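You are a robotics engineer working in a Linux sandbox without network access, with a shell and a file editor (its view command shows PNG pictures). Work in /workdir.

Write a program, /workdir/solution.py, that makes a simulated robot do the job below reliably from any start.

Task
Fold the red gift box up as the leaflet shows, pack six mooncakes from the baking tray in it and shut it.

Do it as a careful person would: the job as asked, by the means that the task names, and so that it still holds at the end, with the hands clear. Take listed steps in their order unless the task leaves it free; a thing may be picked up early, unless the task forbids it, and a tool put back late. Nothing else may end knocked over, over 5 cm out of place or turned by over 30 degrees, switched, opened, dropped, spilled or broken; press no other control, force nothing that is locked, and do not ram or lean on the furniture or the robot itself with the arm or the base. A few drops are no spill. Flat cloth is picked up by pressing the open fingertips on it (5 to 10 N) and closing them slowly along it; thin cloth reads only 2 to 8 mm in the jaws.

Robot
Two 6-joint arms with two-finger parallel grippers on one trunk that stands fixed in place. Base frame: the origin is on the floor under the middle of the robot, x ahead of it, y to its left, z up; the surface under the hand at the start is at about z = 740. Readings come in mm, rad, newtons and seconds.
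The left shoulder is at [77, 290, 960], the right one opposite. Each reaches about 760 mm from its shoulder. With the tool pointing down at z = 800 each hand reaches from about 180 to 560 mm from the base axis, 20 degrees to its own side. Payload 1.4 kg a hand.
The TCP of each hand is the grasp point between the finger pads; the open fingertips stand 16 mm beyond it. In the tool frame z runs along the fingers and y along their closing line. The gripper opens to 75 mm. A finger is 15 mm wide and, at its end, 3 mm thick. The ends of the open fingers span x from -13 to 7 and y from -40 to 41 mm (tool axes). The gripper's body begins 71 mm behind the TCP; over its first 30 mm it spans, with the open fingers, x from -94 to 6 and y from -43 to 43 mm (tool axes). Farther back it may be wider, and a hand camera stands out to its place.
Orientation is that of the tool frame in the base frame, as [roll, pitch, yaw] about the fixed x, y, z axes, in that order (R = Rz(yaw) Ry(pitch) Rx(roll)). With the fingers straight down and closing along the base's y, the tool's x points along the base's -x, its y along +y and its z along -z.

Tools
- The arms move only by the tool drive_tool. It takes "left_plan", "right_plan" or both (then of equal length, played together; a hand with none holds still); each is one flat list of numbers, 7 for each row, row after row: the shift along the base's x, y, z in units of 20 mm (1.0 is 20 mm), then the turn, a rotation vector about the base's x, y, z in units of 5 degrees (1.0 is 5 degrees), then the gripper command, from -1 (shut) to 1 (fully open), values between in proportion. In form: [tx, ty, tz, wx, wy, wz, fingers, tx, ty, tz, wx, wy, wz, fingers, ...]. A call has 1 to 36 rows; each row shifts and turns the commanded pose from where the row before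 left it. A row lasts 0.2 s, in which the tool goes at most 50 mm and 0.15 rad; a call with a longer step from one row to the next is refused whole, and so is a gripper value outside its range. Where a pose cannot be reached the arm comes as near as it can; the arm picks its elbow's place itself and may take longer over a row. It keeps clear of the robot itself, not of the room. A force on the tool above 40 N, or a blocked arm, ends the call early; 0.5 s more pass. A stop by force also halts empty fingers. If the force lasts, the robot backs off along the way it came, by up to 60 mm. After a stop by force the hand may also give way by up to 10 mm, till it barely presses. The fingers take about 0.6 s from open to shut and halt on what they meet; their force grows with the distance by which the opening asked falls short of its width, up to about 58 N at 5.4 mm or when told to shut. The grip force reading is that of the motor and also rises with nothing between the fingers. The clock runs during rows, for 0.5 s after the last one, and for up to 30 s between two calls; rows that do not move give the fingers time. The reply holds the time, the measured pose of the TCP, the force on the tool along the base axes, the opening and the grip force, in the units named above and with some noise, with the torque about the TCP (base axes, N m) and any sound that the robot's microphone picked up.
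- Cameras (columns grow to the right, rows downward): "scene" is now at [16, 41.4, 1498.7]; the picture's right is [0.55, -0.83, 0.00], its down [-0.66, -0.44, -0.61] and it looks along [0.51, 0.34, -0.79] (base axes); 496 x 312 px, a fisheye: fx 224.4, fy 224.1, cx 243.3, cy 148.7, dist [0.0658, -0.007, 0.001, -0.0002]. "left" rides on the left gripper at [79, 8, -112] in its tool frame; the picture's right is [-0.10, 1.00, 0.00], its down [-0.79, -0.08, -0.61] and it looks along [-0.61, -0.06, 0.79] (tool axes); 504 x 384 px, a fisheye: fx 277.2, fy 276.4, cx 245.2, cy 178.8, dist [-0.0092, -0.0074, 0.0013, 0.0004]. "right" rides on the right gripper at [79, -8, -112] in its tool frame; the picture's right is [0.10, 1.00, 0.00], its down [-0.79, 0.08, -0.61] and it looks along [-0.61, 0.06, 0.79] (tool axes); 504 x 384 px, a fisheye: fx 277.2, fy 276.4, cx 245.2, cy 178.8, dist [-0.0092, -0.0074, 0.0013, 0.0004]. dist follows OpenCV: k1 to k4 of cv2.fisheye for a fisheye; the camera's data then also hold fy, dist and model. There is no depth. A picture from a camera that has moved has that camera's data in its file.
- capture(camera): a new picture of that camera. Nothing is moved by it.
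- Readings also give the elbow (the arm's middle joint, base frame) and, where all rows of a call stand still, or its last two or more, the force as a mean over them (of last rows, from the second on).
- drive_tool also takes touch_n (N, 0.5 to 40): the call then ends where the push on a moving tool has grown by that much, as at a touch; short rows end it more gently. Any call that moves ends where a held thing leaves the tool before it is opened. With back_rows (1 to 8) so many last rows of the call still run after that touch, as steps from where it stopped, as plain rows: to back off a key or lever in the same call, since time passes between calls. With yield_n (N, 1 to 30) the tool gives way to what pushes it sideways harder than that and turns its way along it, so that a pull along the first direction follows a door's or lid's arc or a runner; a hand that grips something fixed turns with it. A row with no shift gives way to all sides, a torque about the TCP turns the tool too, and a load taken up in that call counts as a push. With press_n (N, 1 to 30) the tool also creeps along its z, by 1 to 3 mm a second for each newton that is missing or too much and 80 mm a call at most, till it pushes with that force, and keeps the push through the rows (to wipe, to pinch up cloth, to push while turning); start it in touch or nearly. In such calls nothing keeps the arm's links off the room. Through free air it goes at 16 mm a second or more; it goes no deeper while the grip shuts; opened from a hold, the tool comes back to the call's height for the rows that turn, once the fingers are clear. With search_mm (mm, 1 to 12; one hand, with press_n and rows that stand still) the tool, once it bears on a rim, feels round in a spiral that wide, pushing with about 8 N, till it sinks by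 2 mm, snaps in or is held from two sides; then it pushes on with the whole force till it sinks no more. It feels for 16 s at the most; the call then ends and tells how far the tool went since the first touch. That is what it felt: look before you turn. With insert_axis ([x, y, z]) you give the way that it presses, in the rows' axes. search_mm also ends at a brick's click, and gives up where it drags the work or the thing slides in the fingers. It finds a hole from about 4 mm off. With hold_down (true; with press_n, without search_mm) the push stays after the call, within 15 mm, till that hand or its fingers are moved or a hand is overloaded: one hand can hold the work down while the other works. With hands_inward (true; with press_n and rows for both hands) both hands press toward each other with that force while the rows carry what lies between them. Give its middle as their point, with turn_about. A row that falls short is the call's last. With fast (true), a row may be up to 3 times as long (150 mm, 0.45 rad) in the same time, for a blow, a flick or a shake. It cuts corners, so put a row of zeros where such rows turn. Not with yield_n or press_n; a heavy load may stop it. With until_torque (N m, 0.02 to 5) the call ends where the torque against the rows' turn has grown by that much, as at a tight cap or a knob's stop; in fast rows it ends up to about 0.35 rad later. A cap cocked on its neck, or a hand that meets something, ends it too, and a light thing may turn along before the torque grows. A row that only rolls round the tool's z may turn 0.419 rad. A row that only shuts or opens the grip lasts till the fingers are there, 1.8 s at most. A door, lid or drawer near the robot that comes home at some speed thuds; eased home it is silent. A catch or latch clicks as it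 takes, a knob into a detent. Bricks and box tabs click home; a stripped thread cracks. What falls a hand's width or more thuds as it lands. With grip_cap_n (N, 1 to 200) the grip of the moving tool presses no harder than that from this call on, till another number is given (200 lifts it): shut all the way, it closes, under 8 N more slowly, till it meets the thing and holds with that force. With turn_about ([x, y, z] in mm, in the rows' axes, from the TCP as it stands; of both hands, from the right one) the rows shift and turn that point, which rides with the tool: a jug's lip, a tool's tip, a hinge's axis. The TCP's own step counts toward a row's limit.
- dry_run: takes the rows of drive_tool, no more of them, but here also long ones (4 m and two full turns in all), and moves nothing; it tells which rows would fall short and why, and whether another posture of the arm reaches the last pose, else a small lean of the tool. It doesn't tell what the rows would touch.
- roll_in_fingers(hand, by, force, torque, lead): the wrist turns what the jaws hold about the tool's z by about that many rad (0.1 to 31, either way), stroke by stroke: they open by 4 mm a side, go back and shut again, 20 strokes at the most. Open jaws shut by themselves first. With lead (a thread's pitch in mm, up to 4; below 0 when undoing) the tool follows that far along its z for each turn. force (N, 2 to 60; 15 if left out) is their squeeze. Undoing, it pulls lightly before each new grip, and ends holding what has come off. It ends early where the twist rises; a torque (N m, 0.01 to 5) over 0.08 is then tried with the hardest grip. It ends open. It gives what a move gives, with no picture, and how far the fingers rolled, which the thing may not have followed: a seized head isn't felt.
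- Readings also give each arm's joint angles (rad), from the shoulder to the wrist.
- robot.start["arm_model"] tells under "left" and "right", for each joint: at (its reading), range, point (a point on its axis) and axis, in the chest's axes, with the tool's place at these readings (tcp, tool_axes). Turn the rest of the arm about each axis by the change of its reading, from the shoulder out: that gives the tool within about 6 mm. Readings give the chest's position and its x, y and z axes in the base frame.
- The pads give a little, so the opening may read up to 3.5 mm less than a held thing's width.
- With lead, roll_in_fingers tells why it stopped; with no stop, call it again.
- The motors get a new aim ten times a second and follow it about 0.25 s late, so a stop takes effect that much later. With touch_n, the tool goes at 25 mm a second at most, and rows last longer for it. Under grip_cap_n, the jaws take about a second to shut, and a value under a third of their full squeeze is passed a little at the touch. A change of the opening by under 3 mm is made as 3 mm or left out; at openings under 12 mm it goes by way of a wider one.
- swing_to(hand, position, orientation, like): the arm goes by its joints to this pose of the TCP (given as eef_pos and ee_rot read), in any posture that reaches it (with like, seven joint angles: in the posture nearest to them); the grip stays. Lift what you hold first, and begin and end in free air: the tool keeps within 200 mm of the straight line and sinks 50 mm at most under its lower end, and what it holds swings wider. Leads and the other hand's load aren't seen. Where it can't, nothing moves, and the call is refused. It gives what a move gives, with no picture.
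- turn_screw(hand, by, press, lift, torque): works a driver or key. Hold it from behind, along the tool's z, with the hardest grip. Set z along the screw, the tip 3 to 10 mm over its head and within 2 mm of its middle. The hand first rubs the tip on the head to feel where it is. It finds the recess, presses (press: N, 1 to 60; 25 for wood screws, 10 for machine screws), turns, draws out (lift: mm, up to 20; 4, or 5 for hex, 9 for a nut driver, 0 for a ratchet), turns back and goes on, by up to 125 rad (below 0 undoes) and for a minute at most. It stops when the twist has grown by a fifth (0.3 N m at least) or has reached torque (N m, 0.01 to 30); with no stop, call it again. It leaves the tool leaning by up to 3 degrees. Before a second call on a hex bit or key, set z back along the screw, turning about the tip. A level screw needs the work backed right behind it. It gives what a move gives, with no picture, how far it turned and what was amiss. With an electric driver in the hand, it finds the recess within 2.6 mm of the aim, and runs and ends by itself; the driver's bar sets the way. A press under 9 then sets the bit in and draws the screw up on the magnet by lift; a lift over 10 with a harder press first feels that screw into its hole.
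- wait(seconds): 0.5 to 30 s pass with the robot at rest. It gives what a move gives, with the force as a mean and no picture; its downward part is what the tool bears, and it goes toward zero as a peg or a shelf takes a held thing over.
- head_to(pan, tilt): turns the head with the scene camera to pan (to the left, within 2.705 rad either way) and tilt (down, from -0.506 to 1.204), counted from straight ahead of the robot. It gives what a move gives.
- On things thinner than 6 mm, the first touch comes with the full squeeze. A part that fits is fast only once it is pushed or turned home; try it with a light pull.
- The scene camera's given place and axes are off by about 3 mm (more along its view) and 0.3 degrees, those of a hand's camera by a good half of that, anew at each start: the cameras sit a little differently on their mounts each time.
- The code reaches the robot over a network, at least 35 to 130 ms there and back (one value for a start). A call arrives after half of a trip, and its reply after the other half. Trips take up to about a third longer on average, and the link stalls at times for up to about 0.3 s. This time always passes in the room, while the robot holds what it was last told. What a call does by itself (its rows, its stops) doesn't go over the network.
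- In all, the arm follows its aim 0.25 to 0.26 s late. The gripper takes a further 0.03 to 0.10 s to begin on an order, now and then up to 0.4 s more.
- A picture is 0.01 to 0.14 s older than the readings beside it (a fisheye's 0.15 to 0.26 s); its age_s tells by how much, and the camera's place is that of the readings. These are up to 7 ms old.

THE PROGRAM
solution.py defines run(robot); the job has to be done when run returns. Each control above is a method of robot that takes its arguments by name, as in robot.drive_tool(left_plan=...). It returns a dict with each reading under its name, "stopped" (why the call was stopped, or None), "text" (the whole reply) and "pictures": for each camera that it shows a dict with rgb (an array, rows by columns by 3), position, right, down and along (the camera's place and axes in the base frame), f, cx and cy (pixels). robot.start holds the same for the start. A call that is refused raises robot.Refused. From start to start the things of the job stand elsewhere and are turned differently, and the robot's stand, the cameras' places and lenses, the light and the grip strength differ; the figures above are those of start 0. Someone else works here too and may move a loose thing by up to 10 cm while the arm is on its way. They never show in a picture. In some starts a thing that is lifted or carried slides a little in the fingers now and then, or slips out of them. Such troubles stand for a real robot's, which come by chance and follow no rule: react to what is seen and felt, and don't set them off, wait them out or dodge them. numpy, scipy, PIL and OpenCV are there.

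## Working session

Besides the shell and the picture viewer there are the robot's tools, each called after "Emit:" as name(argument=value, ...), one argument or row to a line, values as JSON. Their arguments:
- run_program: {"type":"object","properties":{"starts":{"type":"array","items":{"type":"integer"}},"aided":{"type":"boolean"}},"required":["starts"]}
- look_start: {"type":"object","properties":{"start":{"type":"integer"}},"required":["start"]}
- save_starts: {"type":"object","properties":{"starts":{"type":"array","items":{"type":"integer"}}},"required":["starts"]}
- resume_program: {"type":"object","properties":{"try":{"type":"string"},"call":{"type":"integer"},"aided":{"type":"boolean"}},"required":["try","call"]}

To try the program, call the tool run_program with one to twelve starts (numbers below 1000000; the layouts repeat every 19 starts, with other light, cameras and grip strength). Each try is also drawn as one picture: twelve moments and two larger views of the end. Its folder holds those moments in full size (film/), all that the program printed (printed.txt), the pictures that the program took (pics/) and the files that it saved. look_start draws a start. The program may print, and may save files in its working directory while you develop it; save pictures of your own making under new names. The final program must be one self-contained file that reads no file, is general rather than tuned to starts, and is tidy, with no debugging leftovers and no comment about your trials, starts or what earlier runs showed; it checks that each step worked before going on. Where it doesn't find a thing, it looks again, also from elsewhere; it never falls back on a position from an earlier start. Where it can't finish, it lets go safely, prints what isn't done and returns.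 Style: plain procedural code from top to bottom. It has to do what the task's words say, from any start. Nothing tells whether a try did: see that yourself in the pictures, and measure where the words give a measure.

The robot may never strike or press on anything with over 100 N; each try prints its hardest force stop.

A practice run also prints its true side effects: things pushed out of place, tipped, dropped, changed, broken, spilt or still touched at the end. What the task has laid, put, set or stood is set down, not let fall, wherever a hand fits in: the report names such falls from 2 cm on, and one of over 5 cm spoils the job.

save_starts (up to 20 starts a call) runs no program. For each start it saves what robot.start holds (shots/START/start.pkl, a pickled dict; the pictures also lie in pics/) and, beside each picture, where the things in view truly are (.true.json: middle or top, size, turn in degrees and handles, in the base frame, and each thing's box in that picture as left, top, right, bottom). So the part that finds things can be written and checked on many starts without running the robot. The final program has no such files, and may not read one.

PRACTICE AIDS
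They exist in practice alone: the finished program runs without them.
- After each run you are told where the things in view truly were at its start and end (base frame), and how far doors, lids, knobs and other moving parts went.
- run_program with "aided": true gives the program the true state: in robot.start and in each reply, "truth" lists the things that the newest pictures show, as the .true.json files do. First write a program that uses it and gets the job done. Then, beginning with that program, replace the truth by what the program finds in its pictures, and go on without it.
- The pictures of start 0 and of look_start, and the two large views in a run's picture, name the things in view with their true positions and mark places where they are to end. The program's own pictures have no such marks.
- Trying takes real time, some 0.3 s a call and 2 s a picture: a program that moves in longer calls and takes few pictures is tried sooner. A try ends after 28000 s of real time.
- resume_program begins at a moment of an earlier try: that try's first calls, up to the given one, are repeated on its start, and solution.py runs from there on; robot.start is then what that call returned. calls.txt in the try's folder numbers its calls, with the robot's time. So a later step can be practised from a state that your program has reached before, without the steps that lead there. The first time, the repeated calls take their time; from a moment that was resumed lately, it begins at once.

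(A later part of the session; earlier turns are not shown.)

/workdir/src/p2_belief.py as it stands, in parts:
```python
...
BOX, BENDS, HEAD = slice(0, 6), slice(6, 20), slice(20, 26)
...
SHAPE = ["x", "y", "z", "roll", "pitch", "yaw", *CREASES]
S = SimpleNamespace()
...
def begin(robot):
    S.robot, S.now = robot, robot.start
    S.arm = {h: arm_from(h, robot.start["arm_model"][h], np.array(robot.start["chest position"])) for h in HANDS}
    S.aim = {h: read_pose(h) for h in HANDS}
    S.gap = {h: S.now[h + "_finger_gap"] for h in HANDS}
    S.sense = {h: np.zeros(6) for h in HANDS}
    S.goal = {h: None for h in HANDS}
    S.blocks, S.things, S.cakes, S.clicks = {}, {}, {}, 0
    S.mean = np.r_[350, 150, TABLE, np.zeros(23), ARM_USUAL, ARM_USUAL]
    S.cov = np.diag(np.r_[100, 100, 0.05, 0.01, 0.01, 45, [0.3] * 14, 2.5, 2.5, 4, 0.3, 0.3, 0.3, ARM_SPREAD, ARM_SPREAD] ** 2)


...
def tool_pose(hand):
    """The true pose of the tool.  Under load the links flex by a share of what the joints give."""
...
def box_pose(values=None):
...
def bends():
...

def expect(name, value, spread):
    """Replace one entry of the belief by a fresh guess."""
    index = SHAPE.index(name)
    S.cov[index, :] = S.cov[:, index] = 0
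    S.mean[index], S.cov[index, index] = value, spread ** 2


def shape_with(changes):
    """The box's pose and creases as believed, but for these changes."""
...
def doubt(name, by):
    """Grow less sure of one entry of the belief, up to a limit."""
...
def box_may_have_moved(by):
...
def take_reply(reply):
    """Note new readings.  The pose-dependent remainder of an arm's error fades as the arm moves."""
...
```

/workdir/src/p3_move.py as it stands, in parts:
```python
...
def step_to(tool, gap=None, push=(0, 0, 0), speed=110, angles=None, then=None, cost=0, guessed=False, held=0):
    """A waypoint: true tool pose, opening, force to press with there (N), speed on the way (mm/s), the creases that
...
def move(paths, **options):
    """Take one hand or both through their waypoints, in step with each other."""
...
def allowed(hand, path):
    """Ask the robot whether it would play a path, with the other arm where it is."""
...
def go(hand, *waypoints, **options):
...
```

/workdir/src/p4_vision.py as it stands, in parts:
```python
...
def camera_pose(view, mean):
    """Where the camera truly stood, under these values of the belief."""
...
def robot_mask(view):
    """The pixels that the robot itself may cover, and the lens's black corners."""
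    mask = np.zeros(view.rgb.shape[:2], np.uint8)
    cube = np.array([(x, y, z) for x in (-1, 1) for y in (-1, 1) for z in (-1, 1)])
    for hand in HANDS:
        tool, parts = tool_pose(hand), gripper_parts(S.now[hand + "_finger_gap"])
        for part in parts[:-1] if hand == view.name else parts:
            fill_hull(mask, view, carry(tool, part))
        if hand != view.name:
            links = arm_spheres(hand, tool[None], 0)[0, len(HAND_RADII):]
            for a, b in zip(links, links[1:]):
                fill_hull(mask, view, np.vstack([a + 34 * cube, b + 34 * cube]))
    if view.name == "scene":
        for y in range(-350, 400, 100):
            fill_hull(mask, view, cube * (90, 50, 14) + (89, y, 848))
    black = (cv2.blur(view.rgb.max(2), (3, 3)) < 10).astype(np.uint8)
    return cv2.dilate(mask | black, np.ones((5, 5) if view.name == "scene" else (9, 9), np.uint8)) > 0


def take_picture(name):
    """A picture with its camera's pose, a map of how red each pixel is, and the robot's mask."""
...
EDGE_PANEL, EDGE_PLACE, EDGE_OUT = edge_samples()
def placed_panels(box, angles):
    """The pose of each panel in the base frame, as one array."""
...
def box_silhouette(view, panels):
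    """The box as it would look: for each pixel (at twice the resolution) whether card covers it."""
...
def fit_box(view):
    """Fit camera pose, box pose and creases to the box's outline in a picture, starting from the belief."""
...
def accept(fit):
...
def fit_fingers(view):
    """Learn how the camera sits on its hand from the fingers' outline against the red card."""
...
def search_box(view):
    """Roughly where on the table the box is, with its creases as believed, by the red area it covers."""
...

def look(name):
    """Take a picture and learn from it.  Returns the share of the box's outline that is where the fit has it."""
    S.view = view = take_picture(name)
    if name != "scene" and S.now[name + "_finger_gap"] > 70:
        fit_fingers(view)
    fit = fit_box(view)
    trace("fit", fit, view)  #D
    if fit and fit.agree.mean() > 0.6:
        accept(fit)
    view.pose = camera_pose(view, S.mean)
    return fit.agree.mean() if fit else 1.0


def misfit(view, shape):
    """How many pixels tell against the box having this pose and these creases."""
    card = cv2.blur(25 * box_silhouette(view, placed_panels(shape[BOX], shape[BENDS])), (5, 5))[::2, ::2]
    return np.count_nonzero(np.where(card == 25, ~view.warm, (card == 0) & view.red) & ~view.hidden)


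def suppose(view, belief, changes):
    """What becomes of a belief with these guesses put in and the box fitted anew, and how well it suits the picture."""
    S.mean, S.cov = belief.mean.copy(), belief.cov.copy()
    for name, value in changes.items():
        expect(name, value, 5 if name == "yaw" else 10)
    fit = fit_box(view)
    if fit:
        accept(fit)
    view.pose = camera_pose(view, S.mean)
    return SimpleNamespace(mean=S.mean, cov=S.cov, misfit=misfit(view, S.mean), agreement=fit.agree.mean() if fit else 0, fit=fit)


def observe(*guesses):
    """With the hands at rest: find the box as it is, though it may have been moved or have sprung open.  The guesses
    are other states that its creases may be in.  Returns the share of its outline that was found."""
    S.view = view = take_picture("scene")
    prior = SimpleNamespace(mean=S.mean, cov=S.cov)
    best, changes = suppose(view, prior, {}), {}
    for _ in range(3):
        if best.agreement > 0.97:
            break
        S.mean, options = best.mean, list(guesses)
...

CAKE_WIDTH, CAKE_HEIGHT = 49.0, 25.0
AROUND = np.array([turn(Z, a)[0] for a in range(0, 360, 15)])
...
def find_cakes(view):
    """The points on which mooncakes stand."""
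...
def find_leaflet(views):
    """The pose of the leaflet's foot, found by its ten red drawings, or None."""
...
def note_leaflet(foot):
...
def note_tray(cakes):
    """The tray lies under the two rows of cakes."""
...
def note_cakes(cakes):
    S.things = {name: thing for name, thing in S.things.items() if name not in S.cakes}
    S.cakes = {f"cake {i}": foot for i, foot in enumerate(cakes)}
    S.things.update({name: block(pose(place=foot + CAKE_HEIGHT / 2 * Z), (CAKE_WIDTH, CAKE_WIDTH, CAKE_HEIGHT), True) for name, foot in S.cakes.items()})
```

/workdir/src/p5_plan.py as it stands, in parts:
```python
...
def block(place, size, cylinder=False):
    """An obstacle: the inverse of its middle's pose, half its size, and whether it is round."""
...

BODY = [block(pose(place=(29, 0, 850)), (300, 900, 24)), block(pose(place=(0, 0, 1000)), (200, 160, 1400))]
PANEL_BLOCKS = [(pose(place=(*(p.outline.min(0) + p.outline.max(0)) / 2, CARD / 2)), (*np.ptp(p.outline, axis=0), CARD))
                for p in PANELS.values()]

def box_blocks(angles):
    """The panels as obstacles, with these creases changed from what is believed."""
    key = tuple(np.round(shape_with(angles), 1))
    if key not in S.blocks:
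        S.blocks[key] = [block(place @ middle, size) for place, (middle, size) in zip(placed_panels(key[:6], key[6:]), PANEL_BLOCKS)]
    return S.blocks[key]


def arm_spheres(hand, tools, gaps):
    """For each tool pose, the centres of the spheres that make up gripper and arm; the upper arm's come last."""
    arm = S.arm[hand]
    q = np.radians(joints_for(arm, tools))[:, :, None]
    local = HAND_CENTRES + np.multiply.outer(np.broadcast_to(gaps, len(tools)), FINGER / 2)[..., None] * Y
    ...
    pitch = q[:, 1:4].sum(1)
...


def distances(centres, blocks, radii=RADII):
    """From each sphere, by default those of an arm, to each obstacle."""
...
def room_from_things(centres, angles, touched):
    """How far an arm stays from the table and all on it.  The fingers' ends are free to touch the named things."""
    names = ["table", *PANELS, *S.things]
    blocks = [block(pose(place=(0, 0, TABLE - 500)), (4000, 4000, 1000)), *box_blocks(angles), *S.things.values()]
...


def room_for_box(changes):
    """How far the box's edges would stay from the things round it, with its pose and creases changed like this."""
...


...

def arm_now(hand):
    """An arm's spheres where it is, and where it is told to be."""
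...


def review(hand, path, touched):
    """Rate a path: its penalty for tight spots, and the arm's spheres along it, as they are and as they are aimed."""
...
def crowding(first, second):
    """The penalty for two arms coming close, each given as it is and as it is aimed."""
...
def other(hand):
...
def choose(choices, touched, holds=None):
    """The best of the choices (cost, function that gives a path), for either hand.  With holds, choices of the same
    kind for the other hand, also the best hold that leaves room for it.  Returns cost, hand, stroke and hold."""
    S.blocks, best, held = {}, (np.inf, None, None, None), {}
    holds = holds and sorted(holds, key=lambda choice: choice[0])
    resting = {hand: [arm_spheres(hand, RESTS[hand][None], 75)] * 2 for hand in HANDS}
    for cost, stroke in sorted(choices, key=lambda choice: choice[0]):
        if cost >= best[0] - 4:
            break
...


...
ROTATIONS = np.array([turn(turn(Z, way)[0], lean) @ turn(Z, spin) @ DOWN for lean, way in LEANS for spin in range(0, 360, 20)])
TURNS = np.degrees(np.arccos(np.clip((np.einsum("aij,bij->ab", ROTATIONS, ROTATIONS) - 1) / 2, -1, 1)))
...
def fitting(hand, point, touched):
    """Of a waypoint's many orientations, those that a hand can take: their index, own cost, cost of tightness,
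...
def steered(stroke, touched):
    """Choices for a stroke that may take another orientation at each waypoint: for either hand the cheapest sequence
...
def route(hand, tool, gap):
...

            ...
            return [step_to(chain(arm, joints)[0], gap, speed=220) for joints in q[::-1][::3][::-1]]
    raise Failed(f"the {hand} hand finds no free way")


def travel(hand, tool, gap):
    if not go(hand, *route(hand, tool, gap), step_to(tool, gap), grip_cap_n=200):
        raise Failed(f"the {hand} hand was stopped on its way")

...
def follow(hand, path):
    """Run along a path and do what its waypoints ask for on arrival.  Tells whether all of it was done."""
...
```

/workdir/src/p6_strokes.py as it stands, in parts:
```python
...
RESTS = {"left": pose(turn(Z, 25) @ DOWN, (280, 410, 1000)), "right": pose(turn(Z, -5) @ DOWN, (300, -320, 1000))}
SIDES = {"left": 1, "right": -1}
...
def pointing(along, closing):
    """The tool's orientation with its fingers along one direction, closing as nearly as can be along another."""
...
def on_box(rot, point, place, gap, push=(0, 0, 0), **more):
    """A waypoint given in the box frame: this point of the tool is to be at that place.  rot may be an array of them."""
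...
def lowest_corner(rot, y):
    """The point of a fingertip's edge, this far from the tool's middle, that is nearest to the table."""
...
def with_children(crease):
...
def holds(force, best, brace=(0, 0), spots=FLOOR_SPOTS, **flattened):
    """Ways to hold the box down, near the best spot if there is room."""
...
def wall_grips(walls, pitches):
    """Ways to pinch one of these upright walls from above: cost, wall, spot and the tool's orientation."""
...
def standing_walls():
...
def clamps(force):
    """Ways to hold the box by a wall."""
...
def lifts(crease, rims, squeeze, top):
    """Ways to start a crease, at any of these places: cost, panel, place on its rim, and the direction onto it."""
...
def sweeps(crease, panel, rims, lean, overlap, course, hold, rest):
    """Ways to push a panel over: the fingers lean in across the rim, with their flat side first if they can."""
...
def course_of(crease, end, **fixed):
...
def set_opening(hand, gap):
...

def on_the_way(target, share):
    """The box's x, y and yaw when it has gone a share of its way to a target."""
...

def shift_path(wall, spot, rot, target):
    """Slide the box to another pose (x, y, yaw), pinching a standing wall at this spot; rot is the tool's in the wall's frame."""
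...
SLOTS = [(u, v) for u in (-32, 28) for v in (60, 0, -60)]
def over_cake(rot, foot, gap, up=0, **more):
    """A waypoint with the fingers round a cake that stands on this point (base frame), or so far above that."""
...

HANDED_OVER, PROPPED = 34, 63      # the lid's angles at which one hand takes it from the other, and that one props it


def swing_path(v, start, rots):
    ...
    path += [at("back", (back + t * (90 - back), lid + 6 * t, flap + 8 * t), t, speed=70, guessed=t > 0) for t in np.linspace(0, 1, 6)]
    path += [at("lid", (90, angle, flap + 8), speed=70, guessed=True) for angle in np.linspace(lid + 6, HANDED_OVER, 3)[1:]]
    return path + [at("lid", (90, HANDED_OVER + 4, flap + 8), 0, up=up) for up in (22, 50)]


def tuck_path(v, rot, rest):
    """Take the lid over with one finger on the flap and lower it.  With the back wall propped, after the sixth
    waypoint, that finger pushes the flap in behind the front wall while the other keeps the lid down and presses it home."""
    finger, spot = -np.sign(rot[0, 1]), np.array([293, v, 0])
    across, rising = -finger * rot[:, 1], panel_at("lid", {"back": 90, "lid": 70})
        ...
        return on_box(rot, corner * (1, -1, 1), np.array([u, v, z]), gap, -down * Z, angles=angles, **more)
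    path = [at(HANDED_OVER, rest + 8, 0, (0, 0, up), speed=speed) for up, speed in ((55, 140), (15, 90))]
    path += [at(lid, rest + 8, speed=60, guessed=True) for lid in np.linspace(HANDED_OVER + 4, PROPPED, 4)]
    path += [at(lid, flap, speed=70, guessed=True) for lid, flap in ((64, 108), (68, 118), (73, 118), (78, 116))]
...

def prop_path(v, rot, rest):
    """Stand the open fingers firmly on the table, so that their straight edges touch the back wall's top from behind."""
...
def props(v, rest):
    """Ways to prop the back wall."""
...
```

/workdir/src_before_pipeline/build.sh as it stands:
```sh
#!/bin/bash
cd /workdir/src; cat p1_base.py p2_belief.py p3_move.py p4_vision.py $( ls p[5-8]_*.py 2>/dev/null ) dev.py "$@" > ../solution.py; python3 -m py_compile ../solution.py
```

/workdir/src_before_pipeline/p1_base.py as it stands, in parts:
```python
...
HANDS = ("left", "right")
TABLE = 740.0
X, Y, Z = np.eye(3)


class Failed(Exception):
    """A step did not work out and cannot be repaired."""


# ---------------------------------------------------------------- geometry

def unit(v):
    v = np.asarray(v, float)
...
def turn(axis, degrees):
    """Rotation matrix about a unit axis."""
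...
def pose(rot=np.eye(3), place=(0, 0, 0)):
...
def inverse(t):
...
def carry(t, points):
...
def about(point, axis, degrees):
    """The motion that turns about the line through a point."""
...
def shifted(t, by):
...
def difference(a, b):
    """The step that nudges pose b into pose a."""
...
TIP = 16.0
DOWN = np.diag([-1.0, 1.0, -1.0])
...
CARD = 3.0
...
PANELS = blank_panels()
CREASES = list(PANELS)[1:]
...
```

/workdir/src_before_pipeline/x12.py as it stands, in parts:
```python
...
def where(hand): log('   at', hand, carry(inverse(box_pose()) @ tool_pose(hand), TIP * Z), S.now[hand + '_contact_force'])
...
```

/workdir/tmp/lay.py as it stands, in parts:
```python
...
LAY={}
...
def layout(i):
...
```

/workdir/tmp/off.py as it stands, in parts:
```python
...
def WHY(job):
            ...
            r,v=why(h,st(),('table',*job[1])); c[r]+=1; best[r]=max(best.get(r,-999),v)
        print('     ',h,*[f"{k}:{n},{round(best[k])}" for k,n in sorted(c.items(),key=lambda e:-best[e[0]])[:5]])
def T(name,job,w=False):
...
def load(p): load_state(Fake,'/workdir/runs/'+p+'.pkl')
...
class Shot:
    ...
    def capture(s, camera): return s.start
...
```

```bash
cd /workdir/src; cp -r /workdir/src /workdir/src_ctx_a; python3 - <<'E'
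import re
def sub(f,a,b,n=1):
    s=open(f).read(); assert s.count(a)>=1,(f,a); open(f,'w').write(s.replace(a,b) if n==0 else s.replace(a,b,n))
sub('p1_base.py','''class Failed(Exception):
    """A step did not work out and cannot be repaired."""
''','''class Failed(Exception):
    """A step did not work out and cannot be repaired."""


class Interrupted(Exception):
    """A stroke cannot go on as planned, but may be tried anew."""
''')
sub('p2_belief.py','S.blocks, S.things, S.cakes, S.clicks = {}, {}, {}, 0','S.blocks, S.things, S.cakes, S.packed, S.clicks, S.setbacks = {}, {}, {}, [], 0, 0')
sub('p2_belief.py','''def expect(name, value, spread):
    """Replace one entry of the belief by a fresh guess."""
    index = SHAPE.index(name)
    S.cov[index, :] = S.cov[:, index] = 0
    S.mean[index], S.cov[index, index] = value, spread ** 2
''','''def box_place():
    """The box's x, y and yaw."""
    return S.mean[[0, 1, 5]]


def expect(changes, spread):
    """Replace some entries of the belief by fresh guesses."""
    for name, value in changes.items():
        index = SHAPE.index(name)
        S.cov[index, :] = S.cov[:, index] = 0
        S.mean[index], S.cov[index, index] = value, (spread / 2 if name == "yaw" else spread) ** 2
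''')
s=open('p4_vision.py').read()
a=s.index('def look(name):'); b=s.index('CAKE_WIDTH, CAKE_HEIGHT')
s=s[:a]+'''def look(name):
    """Take a picture and learn from it.  Returns the share of the box's outline that is where the fit has it."""
    S.view = view = take_picture(name)
    if name != "scene" and S.now[name + "_finger_gap"] > 70:
        fit_fingers(view)
    fit = fit_box(view)
    if fit and fit.agree.mean() > 0.6:
        accept(fit)
    view.pose = camera_pose(view, S.mean)
    trace("seen", fit, view)  #D
    return fit.agree.mean() if fit else 1.0


def misfit(view, shape):
    """How many pixels tell against the box having this pose and these creases."""
    card = cv2.blur(25 * box_silhouette(view, placed_panels(shape[BOX], shape[BENDS])), (5, 5))[::2, ::2]
    return np.count_nonzero(np.where(card == 25, ~view.warm, (card == 0) & view.red) & ~view.hidden)


def suppose(view, belief, changes):
    """What becomes of a belief with these guesses put in and the box fitted anew, and how well it suits the picture."""
    S.mean, S.cov = belief.mean.copy(), belief.cov.copy()
    expect(changes, 10)
    fit = fit_box(view)
    if fit:
        accept(fit)
    view.pose = camera_pose(view, S.mean)
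    return SimpleNamespace(mean=S.mean, cov=S.cov, misfit=misfit(view, S.mean), agreement=fit.agree.mean() if fit else 0, fit=fit)


def recognise(view, guesses=()):
    """Find the box in a picture, though it may have been moved or have sprung open.  The guesses are other states
    that its creases may be in.  Returns the share of its outline that was found."""
    S.view, prior = view, SimpleNamespace(mean=S.mean, cov=S.cov)
    best, changes = suppose(view, prior, {}), {}
    for _ in range(3):
        if best.agreement > 0.95 or not best.fit:
            break
        S.mean, options = best.mean, list(guesses)
        if view.name == "scene":
            options.append(min(({name: angle} for name in CREASES for angle in range(0, 121, 10)), key=lambda c: misfit(view, shape_with(c))))
            options += [search_box(view)] if best.agreement < 0.85 else []
        trial, option = min(((suppose(view, prior, {**changes, **o}), o) for o in [{}, *options]), key=lambda pair: pair[0].misfit)
        log('   alt', best.misfit, round(best.agreement, 2), '->', trial.misfit, round(trial.agreement, 2), {k: round(v) for k, v in option.items()})  #D
        if trial.misfit > 0.8 * best.misfit - 10:
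            break
        best, changes = trial, {**changes, **option}
    S.mean, S.cov = (best.mean, best.cov) if best.agreement > 0.6 else (prior.mean, prior.cov)
    view.pose = camera_pose(view, S.mean)
    trace("seen", best.fit, view)  #D
    return best.agreement


def observe(*guesses):
    return recognise(take_picture("scene"), guesses)


'''+s[b:]
open('p4_vision.py','w').write(s)

s=open('p5_plan.py').read()
a=s.index('def box_blocks(angles):'); b=s.index('def arm_spheres')
s=s[:a]+'''def box_blocks(angles):
    """The panels and the packed cakes as obstacles, with these changes to the box as it is believed."""
    key = tuple(np.round(shape_with(angles), 1))
    if key not in S.blocks:
        places = placed_panels(key[:6], key[6:])
        S.blocks[key] = [block(place @ middle, size) for place, (middle, size) in zip(places, PANEL_BLOCKS)]
        S.blocks[key] += [cake_block(carry(places[0], (*spot, CARD))) for spot in S.packed]
    return S.blocks[key]


'''+s[b:]
s=s.replace('''names = ["table", *PANELS, *S.things]''','''names = ["table", *PANELS, *["packed cake"] * len(S.packed), *S.things]''')
a=s.index('def room_for_box'); b=s.index('def arm_now')
s=s[:a]+'''def cramped(changes):
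    """A penalty for the box, with these changes, touching the things round it or leaving the table."""
    shape = shape_with(changes)
    places = placed_panels(shape[BOX], shape[BENDS])
    if any(cv2.pointPolygonTest(S.table, tuple(corner[:2]), True) < 15 for corner in carry(places[0], np.c_[PANELS["floor"].outline, [0] * 4])):
        return np.inf
    points = np.einsum("nij,nj->ni", places[EDGE_PANEL, :3, :2], EDGE_PLACE) + places[EDGE_PANEL, :3, 3]
    things = [thing for name, thing in S.things.items() if name not in S.cakes or not in_box(S.cakes[name])]
    return np.maximum(1 - distances(points, BODY + things, np.zeros(1)).min(1) / 10, 0).sum()


def in_box(foot):
    return np.all(np.abs(carry(inverse(box_pose()), foot)[:2]) < (70, 95))


def note_table():
    """All that is known of the table is that it reaches wherever things lie at the start."""
    places = placed_panels(S.mean[BOX], S.mean[BENDS])[EDGE_PANEL]
    points = [np.einsum("nij,nj->ni", places[:, :3, :2], EDGE_PLACE) + places[:, :3, 3]]
    points += [carry(inverse(place), 0.9 * half * CUBE) for place, half, _ in S.things.values()]
    S.table = cv2.convexHull(np.vstack(points)[:, :2].astype(np.float32))


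'''+s[b:]
s=s.replace('''raise Failed(f"the {hand} hand finds no free way")''','''raise Interrupted(f"the {hand} hand finds no free way")''')
s=s.replace('''raise Failed(f"the {hand} hand was stopped on its way")''','''raise Interrupted(f"the {hand} hand was stopped on its way")''')
s=s.replace('''BODY = [block''','''def cake_block(foot):
    return block(pose(place=foot + CAKE_HEIGHT / 2 * Z), (CAKE_WIDTH, CAKE_WIDTH, CAKE_HEIGHT), True)


BODY = [block''')
s=s.replace('''    for cost, stroke in sorted(choices, key=lambda choice: choice[0]):
''','''    chance = np.random.default_rng(S.setbacks)
    choices = [(cost + chance.uniform(0, 8 * max(S.setbacks - 1, 0)), stroke) for cost, stroke in choices]
    for cost, stroke in sorted(choices, key=lambda choice: choice[0]):
''')
s=s.replace('''best hold that leaves room for it.  Returns cost, hand, stroke and hold."""''','''best hold that leaves room for it.  Returns cost, hand, stroke and hold.
    After setbacks, other choices than the best get their chance."""''')
open('p5_plan.py','w').write(s)
sub('p4_vision.py','''    cube = np.array([(x, y, z) for x in (-1, 1) for y in (-1, 1) for z in (-1, 1)])
''','')
sub('p4_vision.py','* cube','* CUBE',0); sub('p4_vision.py','cube *','CUBE *',0)
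sub('p1_base.py','X, Y, Z = np.eye(3)\n','X, Y, Z = np.eye(3)\nCUBE = np.array([(x, y, z) for x in (-1, 1) for y in (-1, 1) for z in (-1, 1)])\n')
sub('p4_vision.py','block(pose(place=foot + CAKE_HEIGHT / 2 * Z), (CAKE_WIDTH, CAKE_WIDTH, CAKE_HEIGHT), True) for name','cake_block(foot) for name')

s=open('p6_strokes.py').read()
a=s.index('def on_the_way'); b=s.index('def shift_path')
s=s[:a]+'''def at_place(place):
    """The changes that put the box at an x, y and yaw."""
    return dict(zip(("x", "y", "yaw"), place))


def on_the_way(target, share):
    return at_place(box_place() * (1 - share) + share * np.array(target))


def drag_path(rot, way):
    """Slide the flat blank along a way, with both open fingertips pressing on its floor.  They slip as they go."""
    start = box_pose() @ pose(rot, CARD * Z - rot @ lowest_corner(rot, 0))
    friction = 3.5 * unit(way)

    def at(share, up=0, push=(0, 0, 0), **more):
        changes = on_the_way(box_place() + way, share)
        return step_to(shifted(start, (1.4 * share - 0.2) * way + up * Z), 70, push, angles=changes, **more)
    path = [at(0, 95), at(0, 10), at(0, speed=30), at(0, 0, -9 * Z, speed=60)]
    path += [at(share, 0, friction - 9 * Z, speed=60) for share in (0.25, 0.5, 0.75, 1)]
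    return path + [at(1, 0, -9 * Z), at(1, speed=60), at(1, 20, speed=60), at(1, 95)]


BLANK_MIDDLE, BLANK_RADIUS = 55 * X, 145


def shoved(rim, inward, angle):
    """How the flat blank moves as a push on its rim turns it: about a point beyond its middle."""
    return about(BLANK_MIDDLE + BLANK_RADIUS ** 2 / np.cross(rim - BLANK_MIDDLE, inward)[2] * np.cross(Z, inward), Z, angle)


def shoved_place(rim, inward, angle):
    return np.r_[(box_pose() @ shoved(rim, inward, angle))[:2, 3], box_place()[2] + angle]


def shove_path(rim, inward, rot, angle):
    """Turn the flat blank: the shut fingers slide along the table and push its cut edge."""
    def at(share, away=2, up=0, down=0, along=0, **more):
        motion = shoved(rim, inward, share * angle)
        return on_box(motion[:3, :3] @ rot, lowest_corner(rot, 0), carry(motion, rim - away * inward) + up * Z, 0,
                      along * motion[:3, :3] @ inward - down * Z, angles=at_place(shoved_place(rim, inward, share * angle)), **more)
    path = [at(0, 9, 80), at(0, 9, 9, speed=100), at(0, 9, -1, speed=25), at(0, 9, down=5, speed=40)]
    path += [at(share, down=5, along=3, speed=50) for share in np.linspace(0, 1, 5)]
    return path + [at(1, down=5), at(1, 3, speed=60), at(1, 9, 10, speed=60), at(1, 9, 80)]


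'''+s[b:]
s=s.replace('''HANDED_OVER, PROPPED = 34, 63      # the lid's angles at which one hand takes it from the other, and that one props it
''','''PROPPED = 63      # the lid's angle at which the back wall is propped


def handed_over(start):
    """The lid's angle at which one hand takes it from the other."""
    return max(34, start[1] + 8)
''')
s=s.replace('np.linspace(lid + 6, HANDED_OVER, 3)','np.linspace(lid + 6, handed_over(start), 3)').replace('(90, HANDED_OVER + 4, flap + 8)','(90, handed_over(start) + 4, flap + 8)')
s=s.replace('def tuck_path(v, rot, rest):','def tuck_path(v, rot, start):').replace('''    finger, spot = -np.sign(rot[0, 1]), np.array([293, v, 0])''','''    finger, spot, rest = -np.sign(rot[0, 1]), np.array([293, v, 0]), start[2]''')
s=s.replace('at(HANDED_OVER, rest + 8','at(handed_over(start), rest + 8').replace('np.linspace(HANDED_OVER + 4, PROPPED, 4)','np.linspace(handed_over(start) + 4, PROPPED, 4)')
s=s.replace('''def prop_path(v, rot, rest):''','''def prop_path(v, rot, rest):''')
open('p6_strokes.py','w').write(s)
E
cat > p7_steps.py <<'E'

# ---------------------------------------------------------------- making a stroke

def go_to_rest(hand):
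    if np.linalg.norm(difference(tool_pose(hand), RESTS[hand])) > 25:
        travel(hand, RESTS[hand], 75)


def retreat(hand):
    """Let go, draw the fingers back and take the hand to its rest."""
    tool = tool_pose(hand)
    if S.now[hand + "_grip_force"] > 2 and S.now[hand + "_finger_gap"] > 1.5:
        set_opening(hand, min(S.now[hand + "_finger_gap"] + 12, 75))
    if room_from_things(arm_now(hand)[0], {}, ())[0] < 30:
        go(hand, step_to(tool, speed=60), step_to(shifted(tool, 15 * Z - 55 * tool[:3, 2]), speed=70))
    go_to_rest(hand)


def find_box(*guesses):
    """With the hands at rest, see where the box is and how it stands; if need be, with the head turned."""
    for pan, tilt in (GAZE, (0.7, 1.0), (0.0, 1.0), GAZE):
        gaze(pan, tilt)
        if observe(*guesses) > 0.7:
            return gaze(*GAZE)
    raise Failed("the box is not to be seen")


def gaze(pan, tilt):
    if S.gaze != (pan, tilt):
        take_reply(S.robot.head_to(pan=pan, tilt=tilt))
        S.calls += 1  #D
        S.gaze = pan, tilt


def approach(hand, stroke, looking=True):
    """Take a hand to the start of a stroke and look from there.  Returns the stroke's path as it is after the look."""
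    before = box_place()
    travel(hand, stroke()[0].tool, stroke()[0].gap)
    if looking and look(hand) < 0.8:
        observe()
    if np.linalg.norm((box_place() - before) * (1, 1, 2)) > 12:
        raise Interrupted("the box has moved")
    if not allowed(hand, stroke()):
        raise Interrupted("the arm cannot follow")
    return stroke()


def must_follow(hand, path):
    if not follow(hand, path):
        raise Interrupted("a stroke was cut short")


def back_out(hand, path):
    """Take a hand back along the path by which it came."""
    go(hand, *[step_to(point.tool, point.gap, speed=80) for point in path[-2::-1]])


def carry_out(hand, stroke, hold, touched):
    """Make a stroke while the other hand holds the box, if it takes that; take the hands away and see what came of it."""
    before, held = bends(), {}
    if hold:
        holding = approach(other(hand), hold)
        must_follow(other(hand), holding)
        held = holding[-1].angles
        expect(held, 2)
        box_may_have_moved(3)
    path = approach(hand, stroke, "back" not in held)
    changes = {name: value for name, value in path[-1].angles.items() if name not in held}
    S.guesses = [{name: before[name] for name in changes if name in CREASES}]
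    done = follow(hand, path)
    expect(changes, 8)
    expect({name: before[name] for name in held}, 4)
    for name in set(touched) & set(CREASES):
        doubt(name, 3)
    box_may_have_moved(4)
    if not done:
        raise Interrupted("a stroke was cut short")
    if hold:
        back_out(other(hand), holding)
    close_up = take_picture(hand)
    go_to_rest(hand)
    go_to_rest(other(hand))
    find_box(*S.guesses)
    recognise(close_up, S.guesses)


def plan(choices, touched, hold_choices=None):
    """The cost of the best way to make a stroke, and a function that makes it."""
    cost, hand, stroke, hold = choose(choices, ("table", *touched), hold_choices)
    return SimpleNamespace(cost=cost, act=partial(carry_out, hand, stroke, hold, touched))


# ---------------------------------------------------------------- folding

def plan_side_lift(name):
    s, far = SIDES[name], other(name) + " side"
    rims = [(abs(u) / 20, far, (u, -s * 151.2), s * Y) for u in (0, -45, 45)]
    return plan(lifts(name + " side", rims, 7 if bends()[far] < 6 else 4, 40), list(PANELS),
                holds(18, (0, 126 * s), (0, -2 * s), [(u, 126 * s) for u in (0, -35, 35)]))


def plan_side_sweep(name):
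    s, crease = SIDES[name], name + " side"
    rims = [(abs(u) / 20, (u, s * 151.2), -s * Y, -s * Y) for u in (0, -45, 45)]
    return plan(sweeps(crease, crease, rims, 30, 14, course_of(crease, 155), 10, 88), with_children(crease), holds(20, (0, -66 * s), (0, 2 * s)))


def plan_ear(name, end):
    s, crease = SIDES[name], f"{name} {end} ear"
    e, top, wait = (-1, 160, 3) if end == "front" else (1, 156, 2)
    stroke = partial(sweep_path, crease, crease, (e * 123, s * 143), -s * Y, 29, course_of(crease, top), wait, 0.57 * top, True)
    return plan(steered(stroke, ("table", crease, end)), [crease, end], holds(14, (0, -66 * s)) + [(cost + 6, hold) for cost, hold in clamps(8)])


def plan_tilt(crease, tops):
    walls = [name + " side" for name in SIDES]
    return plan([(cost / 2 + (tops[0] - top) / 2, partial(tilt_path, crease, wall, spot, rot, top))
                 for top in tops for cost, wall, spot, rot in wall_grips(walls, range(-56, 57, 7))], [*walls, "floor"])


def plan_front_roll():
    course = course_of("front", 90) + [{"front": 90, "top": min(b, 90), "inner": max(b - 90, 0)} for b in range(15, 121, 15)]
    choices = [(abs(v) / 30 + (pitch / 14) ** 2 + (lean / 6) ** 2,
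                partial(lock_path, v, turn(Y, -lean) @ turn(X, pitch) @ pointing(-Z, flip * X), course))
               for v in (0, -28, 28) for pitch in range(-36, 37, 12) for lean in (0, 8, -8) for flip in (1, -1)]
    return plan(choices, [*with_children("front"), "left front ear", "right front ear", "floor"], clamps(12))


def plan_wing_start(name):
    s, wing = SIDES[name], name + " wing"
    return plan([((105 - top) / 4 + ((pitch - 10) / 25) ** 2 + abs(u - 225) / 15,
                  partial(twist_path, wing, wing, (u, s * 111), turn(Z, s * pitch) @ pointing(-s * Y, flip * Z), np.linspace(45, top, 4), 1, 75))
                 for top in (105, 90, 75) for u in (210, 228) for pitch in range(-10, 51, 10) for flip in (1, -1)], with_children("back"))


def plan_wing_sweep(name):
    s, wing = SIDES[name], name + " wing"
    stroke = partial(sweep_path, wing, wing, (200, s * 138.6), -s * Y, 14, course_of(wing, 165, back=0), 5, 98, False)
    spots = [(u, v * s) for u in (145, 185, 225) for v in (-60, -10, 40, 75)]
    return plan(steered(stroke, ("table", wing, "lid")), [wing, "lid"], holds(18, (200, -10 * s), (0, 2 * s), spots, back=0))


def plan_back():
    course = np.linspace(bends()["back"], 90, 7)
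    choices = [(6 * slip + (pitch / 20) ** 2 + (225 - u) / 15,
                partial(twist_path, "back", name + " wing", (u, s * 114), turn(Z, s * pitch) @ pointing(-s * Y, flip * Z), course, 3, 44, slip))
               for name, s in SIDES.items() for u in (205, 225) for pitch in range(-30, 31, 10) for flip in (1, -1) for slip in (0.25, 0.45, 0.65)]
    return plan(choices, with_children("back"), holds(15, (0, 0)) + clamps(8))


def plan_flap():
    grips = [(pitch, v) for pitch in range(-100, 101, 10) for v in ((-68, -30, 30, 68) if abs(pitch) < 40 else (68 * np.sign(pitch),))]
    return plan([((100 - top) / 3 + start / 15,
                  partial(twist_path, "flap", "flap", (288, v), turn(Z, pitch) @ pointing(-X, flip * Z), np.linspace(start, top, 5), 0, 60 + start / 3))
                 for top in (100, 90, 80) for start in (0, 25, 45) for pitch, v in grips for flip in (1, -1)], with_children("back"))


# ---------------------------------------------------------------- moving the box to where the arms can work

def way_cramped(target):
    return max(cramped(on_the_way(target, share)) for share in (0.35, 0.7, 1))


def remoteness(place, target):
    return np.linalg.norm(np.subtract(place, target) * (1, 1, 3))


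def plan_shift(target):
    """Pinch a standing wall and slide the box to the target, or a good part of the way."""
    grips = [(wall, (u, s * 122), -s * Y) for name, s in SIDES.items() for wall in {name + " side"} & set(standing_walls()) for u in (0, -40, 40)]
    grips += [("front", (u, v), X) for v in (0, -60, 60) for u in (-98, -110) if "front" in standing_walls()]
    return plan([((pitch / 18) ** 2 + 60 * (1 - share) + (spot[0] == -110) * 3,
                  partial(shift_path, wall, spot, turn(Z, pitch) @ pointing(inward, flip * Z), tuple(on_the_way(target, share).values())))
                 for wall, spot, inward in grips for pitch in range(-45, 46, 15) for flip in (1, -1) for share in (1, 0.5)],
                [*with_children("front"), "left side", "right side"])


def plan_slide(target):
    """Drag or shove the flat blank nearer to the target."""
    here, choices = box_place(), []
    far = remoteness(here, target)
    for share in (1, 0.5):
        way = np.r_[target[:2] - here[:2], 0] * share * min(1, 120 / far)
        cost = 50 * remoteness(here + way, target) / far + way_cramped(here + way)
        choices += [(cost + (lean / 16) ** 2, partial(drag_path, turn(Z, spin) @ turn(Y, -lean) @ DOWN, way))
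                    for spin in range(0, 360, 20) for lean in range(-24, 37, 12)]
        angle = np.clip(target[2] - here[2], -25, 25) * share
        for u, v in ((-155, 97.7), (-95, 149.2), (215, 138.6), (290, 86.5)) if abs(angle) > 3 else ():
            s = np.sign(angle * (BLANK_MIDDLE[0] - u))
            rim, inward = np.array([u, s * v, 0]), -s * Y
            cost = 50 * remoteness(shoved_place(rim, inward, angle), target) / far + way_cramped(shoved_place(rim, inward, angle))
            choices += [(cost + (pitch / 16) ** 2 + (lean / 16) ** 2,
                         partial(shove_path, rim, inward, turn(X, s * lean) @ turn(inward, pitch) @ pointing(-Z, flip * inward), angle))
                        for pitch in range(-40, 41, 10) for lean in (0, 12, -12, 24, -24) for flip in (1, -1)]
    return plan(choices, list(PANELS))


def better_place(planner, places, cost_here):
    """Near one of the places that suit a step, where the box has room and the step costs least; None to stay."""
    near = np.mgrid[-60:61:20, -60:61:20, -20:21:10].reshape(3, -1).T
    spots = np.vstack([place + near for place in places])
    odds = np.concatenate([3 * rank + np.linalg.norm(near * (1, 1, 3), axis=1) / 8 for rank in range(len(places))])
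    odds += [remoteness(spot, box_place()) / 40 + cramped(at_place(spot)) + way_cramped(spot) for spot in spots]
    mean, best, found = S.mean, (cost_here - SHIFT_COST, None), 0
    for _ in range(16):
        pick = odds.argmin()
        if odds[pick] >= best[0] or found == 3:
            break
        S.mean = np.r_[shape_with(at_place(spots[pick])), mean[len(SHAPE):]]
        cost = planner().cost
        S.mean, found = mean, found + np.isfinite(cost)
        log('   place', spots[pick], round(odds[pick]), np.round(cost))  #D
        best = min(best, (cost + odds[pick], spots[pick]), key=lambda b: b[0])
        odds += 12 * np.exp(-(np.linalg.norm((spots - spots[pick]) * (1, 1, 3), axis=1) / 35) ** 2)
        odds[pick] = np.inf
    return best[1]


SHIFT_COST = 25


def make_room_for(planner, places):
    """Plan a step, after moving the box if the arms work much better elsewhere."""
    step, target = planner(), None
    for _ in range(8):
        if target is None or remoteness(target, box_place()) < 15:
            target = better_place(planner, places, step.cost)
        if target is None:
            break
        shift = plan_shift(target) if standing_walls() else plan_slide(target)
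        log('MOVE', box_place(), target, step.cost, shift.cost)  #D
        if not np.isfinite(shift.cost):
            break
        shift.act()
        step = planner()
        if step.cost < SHIFT_COST + 15:
            break
    return step


def attempt(what, planner, places):
    """Make one try at a step.  Tells whether it was played to its end."""
    log('=====', what)  #D
    S.guesses = []
    try:
        step = make_room_for(planner, places)
        if not np.isfinite(step.cost):
            raise Interrupted("no pose of the hands fits")
        step.act()
        return True
    except Interrupted as trouble:
        print(f"{what}: {trouble}")
        log('TROUBLE', trouble)  #D
        recover()
        return False


def recover():
    """After an interruption: both hands away, the upper one first, and a fresh look."""
    hands = sorted(HANDS, key=lambda hand: -tool_pose(hand)[2, 3])
    for hand in hands * 2:
        try:
            retreat(hand)
        except Interrupted:
            continue
    box_may_have_moved(6)
    find_box(*S.guesses)


def until(what, done, tries=5):
    """Count the tries at a step until it is seen to be done."""
    for S.setbacks in range(tries):
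        if done():
            return checkpoint(what)  #D
            return
        yield S.setbacks
    if not done():
        raise Failed(what)
E
cat > p8_top.py <<'E'

# ---------------------------------------------------------------- packing

def plan_cake(name, slot):
    choices, touched = [], ("table", name, "tray", "floor")
    for lean in range(-32, 49, 8):
        rots = np.array([turn(Z, yaw) @ turn(Y, -lean) @ DOWN for yaw in range(0, 360, 10)])
        for hand in HANDS:
            ends = [fitting(hand, over_cake(rots, foot, gap), touched) for foot, gap in ((S.cakes[name], 66), (carry(box_pose(), (*slot, CARD)), 55))]
            firsts, seconds = (index[np.argsort(tight + np.abs(q[:, 4] - 45) / 20)[:3]] for index, _, tight, _, q in ends)
            choices += [((lean / 16) ** 2, partial(cake_path, name, slot, rots[a], rots[b])) for a in firsts for b in seconds]
    cost, hand, stroke, _ = choose(choices, touched)
    return SimpleNamespace(cost=cost, act=partial(pack_cake, hand, stroke, name, slot))


def plan_next_cake():
    """The nearest cake that can be taken, and the first free slot that it can be set into."""
    box = inverse(box_pose())
    spots = {name: carry(box, foot)[:2] for name, foot in S.cakes.items()}
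    for name in sorted(spots, key=lambda name: np.linalg.norm(spots[name])):
        others = S.packed + [spot for each, spot in spots.items() if each != name]
        for slot in SLOTS:
            step = plan_cake(name, slot) if all(np.linalg.norm(np.subtract(slot, spot)) > 50 for spot in others) else None
            if step and np.isfinite(step.cost):
                return step
    return SimpleNamespace(cost=np.inf)


def loose_cakes(view):
    """The cakes in a picture that are not in their slots."""
    box = inverse(box_pose())
    return [foot for foot in find_cakes(view) if all(np.linalg.norm(carry(box, foot)[:2] - spot) > 25 for spot in S.packed)]


def pack_cake(hand, stroke, name, slot):
    approach(hand, stroke)
    seen = min(loose_cakes(S.view), key=lambda foot: np.linalg.norm(foot - S.cakes[name]), default=np.inf)
    if np.linalg.norm(seen - S.cakes[name]) > 12:
        raise Interrupted("the cake has moved")
    S.cakes[name], planned = seen, box_place()
    path = stroke()
    must_follow(hand, path[:-5])
    box_may_have_moved(2)
    if look(hand) < 0.8:
        observe()
    if np.linalg.norm((box_place() - planned) * (1, 1, 2)) > 12:
        path[2].gap, path[2].then = None, release_cake
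        for point in path[:2]:
            point.then = None
        must_follow(hand, path[-7::-1])
        raise Interrupted("the box has moved")
    must_follow(hand, stroke()[-5:])
    S.packed.append(slot)
    S.blocks = {}
    del S.cakes[name], S.things[name]
    go_to_rest(hand)


def inspect(hand, target, away, unlike=None):
    """Look at a point with a hand's camera, from a pose that suits the arm and differs from an earlier one."""
    tools = np.tile(np.eye(4), (len(ROTATIONS), 1, 1))
    tools[:, :3, :3], tools[:, :3, 3] = ROTATIONS, target - ROTATIONS @ (-0.45 * away, 0, away)
    index, own, tight, _, q = fitting(hand, step_to(tools, 75), ())
    if not len(index):
        return None
    pick = index[np.argmin(own + 4 * tight + np.abs(q[:, 5]) / 10 + (0 if unlike is None else np.abs(TURNS[unlike, index] - 55) / 3))]
    travel(hand, tools[pick], 75)
    if look(hand) < 0.8:
        observe()
    return pick


# ---------------------------------------------------------------- shutting

LID_TOUCHED = ("table", "flap", "lid", "top", "inner", "front")


def plan_shutting():
    """One hand swings the lid up, and then props the back wall, while the other tucks the flap in."""
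    start = [bends()[name] for name in ("back", "lid", "flap")]
    tucks = [(((lean - 28) / 6) ** 2 + (pitch / 20) ** 2, partial(tuck_path, 0, turn(Y, -lean) @ turn(X, pitch) @ pointing(-Z, flip * X), start))
             for lean in (16, 22, 28) for pitch in range(-40, 41, 10) for flip in (1, -1)]
    ends = {partial(lambda tuck: tuck()[5:], tuck): (cost, tuck) for cost, tuck in tucks if any(review(h, tuck(), LID_TOUCHED) for h in HANDS)}
    cost, hand, end, prop = choose([(cost, end) for end, (cost, _) in ends.items()], LID_TOUCHED, props(0, start[2]))
    waiting = hand and review(hand, ends[end][1]()[:3], LID_TOUCHED)
    if not waiting:
        return SimpleNamespace(cost=np.inf)
    best = (np.inf, None)
    for more, swing in steered(partial(swing_path, 60 * S.arm[other(hand)].side, start), LID_TOUCHED):
        work, last = (review(other(hand), part, LID_TOUCHED) for part in (swing(), swing()[-4:]))
        if work:
            best = min(best, (more + work.penalty + crowding(last.spheres, [s[-1:] for s in waiting.spheres]), swing), key=lambda b: b[0])
    return SimpleNamespace(cost=(cost + best[0]) / 2, act=partial(shut_lid, hand, best[1], ends[end][1], prop))


def shut_lid(hand, swing, tuck, prop):
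    helper = other(hand)
    S.guesses = [{"back": back, "lid": lid, "flap": flap} for back, lid, flap in ((40, 5, 55), (50, 20, 60), (50, 35, 75), (70, 45, 75))]
    path = approach(helper, swing)[:-2]
    must_follow(helper, path)
    expect(path[-1].angles, 5)
    box_may_have_moved(3)
    path = approach(hand, tuck)[:3]
    must_follow(hand, path)
    go(helper, step_to(shifted(S.goal[helper].tool, 50 * Z)))
    expect(path[-1].angles, 5)
    go_to_rest(helper)
    must_follow(hand, tuck()[3:6])
    expect(tuck()[5].angles, 5)
    box_may_have_moved(3)
    propping = approach(helper, prop)
    must_follow(helper, propping)
    must_follow(hand, tuck()[6:])
    expect(tuck()[-1].angles, 5)
    back_out(helper, propping)
    go_to_rest(hand)
    go_to_rest(helper)
    box_may_have_moved(4)
    find_box(*S.guesses)


# ---------------------------------------------------------------- the job

GAZE = (0.35, 1.1)

# Places of the box (x, y, yaw) at which the arms are at ease with each part of the job.
FOR_SIDES = [(390, 150, 10), (390, 190, 35)]
FOR_FRONT_EARS = [(400, 130, 5), (405, 180, 35)]
FOR_BACK_EARS = [(370, 130, 5), (380, 180, 35)]
FOR_FRONT = [(405, 170, 35), (450, 130, 10)]
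FOR_WINGS = {"left": [(345, 120, 0), (360, 190, 20)], "right": [(345, 120, 0), (300, 200, 0), (290, 270, 0)]}
FOR_BACK = [(375, 160, 30), (360, 120, 0)]
FOR_LID = [(390, 160, 38)]


def survey():
    """Find the blank, the leaflet and the cakes, and learn how the hands' readings are off."""
    S.gaze = None
    move({hand: [step_to(RESTS[hand], 75, speed=200)] for hand in HANDS})
    gaze(*GAZE)
    expect(search_box(take_picture("scene")), 12)
    find_box()
    views = [S.view]
    look("left")
    foot = find_leaflet(views + [S.view])
    if foot is None:
        gaze(0.9, 0.9)
        foot = find_leaflet(views + [S.view, take_picture("scene")])
        gaze(*GAZE)
    if foot is not None:
        note_leaflet(foot)
    find_loose_cakes(views[0])
    note_tray(list(S.cakes.values()))
    note_table()
    for hand in HANDS:
        first = inspect(hand, box_pose()[:3, 3], 110)
        inspect(hand, box_pose()[:3, 3], 75, first)
        go_to_rest(hand)
    find_box()


def find_loose_cakes(view):
    """Find the cakes that are yet to be packed; look from elsewhere while some are missing."""
    cakes = loose_cakes(view)
    for pan, tilt in ((-0.1, 1.0), (0.5, 0.8), GAZE):
        if len(cakes) + len(S.packed) < 6:
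            gaze(pan, tilt)
            cakes += [foot for foot in loose_cakes(take_picture("scene")) if all(np.linalg.norm(foot - known) > 35 for known in cakes)]
    gaze(*GAZE)
    if not cakes:
        raise Failed("no mooncake is to be seen")
    note_cakes(cakes)


def bent(crease, angle):
    return lambda: bends()[crease] > angle


def fold_sides():
    for name in ("right", "left"):
        side = name + " side"
        for tries in until(f"folding the {side} up", bent(side, 70)):
            if bends()[side] < (20 if tries else 7):
                attempt(f"lifting the {side}", partial(plan_side_lift, name), FOR_SIDES)
            if bends()[side] > 6:
                attempt(f"folding the {side}", partial(plan_side_sweep, name), FOR_SIDES)


def fold_ears():
    for end, places in (("back", FOR_BACK_EARS), ("front", FOR_FRONT_EARS)):
        for name in SIDES:
            for _ in until(f"folding the {name} {end} ear in", bent(f"{name} {end} ear", 70)):
                attempt(f"folding the {name} {end} ear", partial(plan_ear, name, end), places)


def fold_front():
    for _ in until("locking the front wall", lambda: "front" in standing_walls()):
        if bends()["front"] < 15:
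            attempt("starting the front wall", partial(plan_tilt, "front", (68, 60)), FOR_FRONT)
        if bends()["front"] > 12:
            attempt("rolling the front wall", plan_front_roll, FOR_FRONT)


def fold_lid():
    for _ in until("starting the back wall", bent("back", 5)):
        attempt("starting the back wall", partial(plan_tilt, "back", (66, 58, 50, 42)), FOR_BACK)
    for name in ("left", "right"):
        wing = name + " wing"
        for _ in until(f"folding the {wing}", bent(wing, 90)):
            if bends()[wing] < 25:
                attempt(f"starting the {wing}", partial(plan_wing_start, name), FOR_WINGS[name])
            if bends()[wing] > 20:
                attempt(f"folding the {wing}", partial(plan_wing_sweep, name), FOR_WINGS[name])
    for _ in until("folding the back wall up", bent("back", 26)):
        attempt("folding the back wall", plan_back, FOR_BACK)
    for _ in until("folding the flap", bent("flap", 35)):
        attempt("folding the flap", plan_flap, FOR_LID)


def pack():
    make_room_for(plan_shutting, FOR_LID)
    for count in range(1, 7):
        for _ in until(f"packing mooncake {count}", lambda: len(S.packed) >= count):
            find_box()
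            find_loose_cakes(S.view)
            attempt("packing a mooncake", plan_next_cake, FOR_LID)


def shut():
    for _ in until("shutting the lid", lambda: bends()["lid"] > 80 and bends()["back"] > 80, 4):
        attempt("shutting the lid", plan_shutting, FOR_LID)


STAGES = [survey, fold_sides, fold_ears, fold_front, fold_lid, pack, shut]


def run(robot):
    begin(robot)
    try:
        for stage in STAGES:
            stage()
        print("The box is folded, packed with six mooncakes and shut.")
    except (Failed, Interrupted, robot.Refused) as trouble:
        print("Not done:", trouble)
E
cat > dev.py <<'E'

# ---------------------------------------------------------------- development only
import pickle, os, time, traceback
np.set_printoptions(precision=1, suppress=True, linewidth=220)
LOG = open('log.txt', 'w')
TRUE_NAMES = {'front wall': 'front', 'wall top': 'top', 'inner wall': 'inner', 'back wall': 'back', 'lid': 'lid', 'left lid wing': 'left wing', 'right lid wing': 'right wing'}
def log(*a):
    print(*a, file=LOG, flush=True)
def truth(reply=None):
    out = {}
    for t in (reply or S.last).get('truth', []):
        n = t['name']
        if n == 'red gift box': out['box'] = (*t['centre'], t['yaw'] + 90, t['tilt'])
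        elif n.startswith('red gift box ') and 'now' in t:
            n = n[13:]; n = TRUE_NAMES.get(n, n)
            out[n if n in CREASES else 'flap'] = t['now']
    return out
def short(n): return ''.join(w[0] for w in n.split()) if ' ' in n else n
def tstr(t=None):
    t = t or truth()
    return ' '.join(f"{short(k)}={np.round(v).astype(int)}" for k, v in t.items() if k == 'box' or abs(v - (S.seen.get(k, 0))) >= 1.5 or (S.goal['left'] and k in S.goal['left'].angles) or (S.goal['right'] and k in S.goal['right'].angles))
S.calls = 0; S.seen = {}; S.stepwise = 0; S.marks = 0; S.last = {}
def notes(a): return [l[:120] for l in a['text'].split('\n') if not l.startswith(('time', 'left_', 'right_', 'chest', 'head pan', 'left joints', 'right joints')) and l.strip()]
def trace(kind, a, b):
    if kind == 'drive':
        S.calls += 1; S.last = a; B = inverse(box_pose())
        for h in b:
            tip = carry(B @ tool_pose(h), TIP * Z); g = S.goal[h]
            e = tip - carry(B @ g.tool, TIP * Z) if g else 0
            log(f"#{S.calls} t={a['time']:.0f} {h[0]} tip", tip, 'e', e, [round(v) for k, v in g.angles.items() if k in CREASES] if g else '', 'F', B[:3, :3] @ a[h + '_contact_force'], 'gap', a[h + '_finger_gap'], a[h + '_grip_force'], a['stopped'] or '', '|', tstr(), notes(a) or '')
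    elif kind == 'picture':
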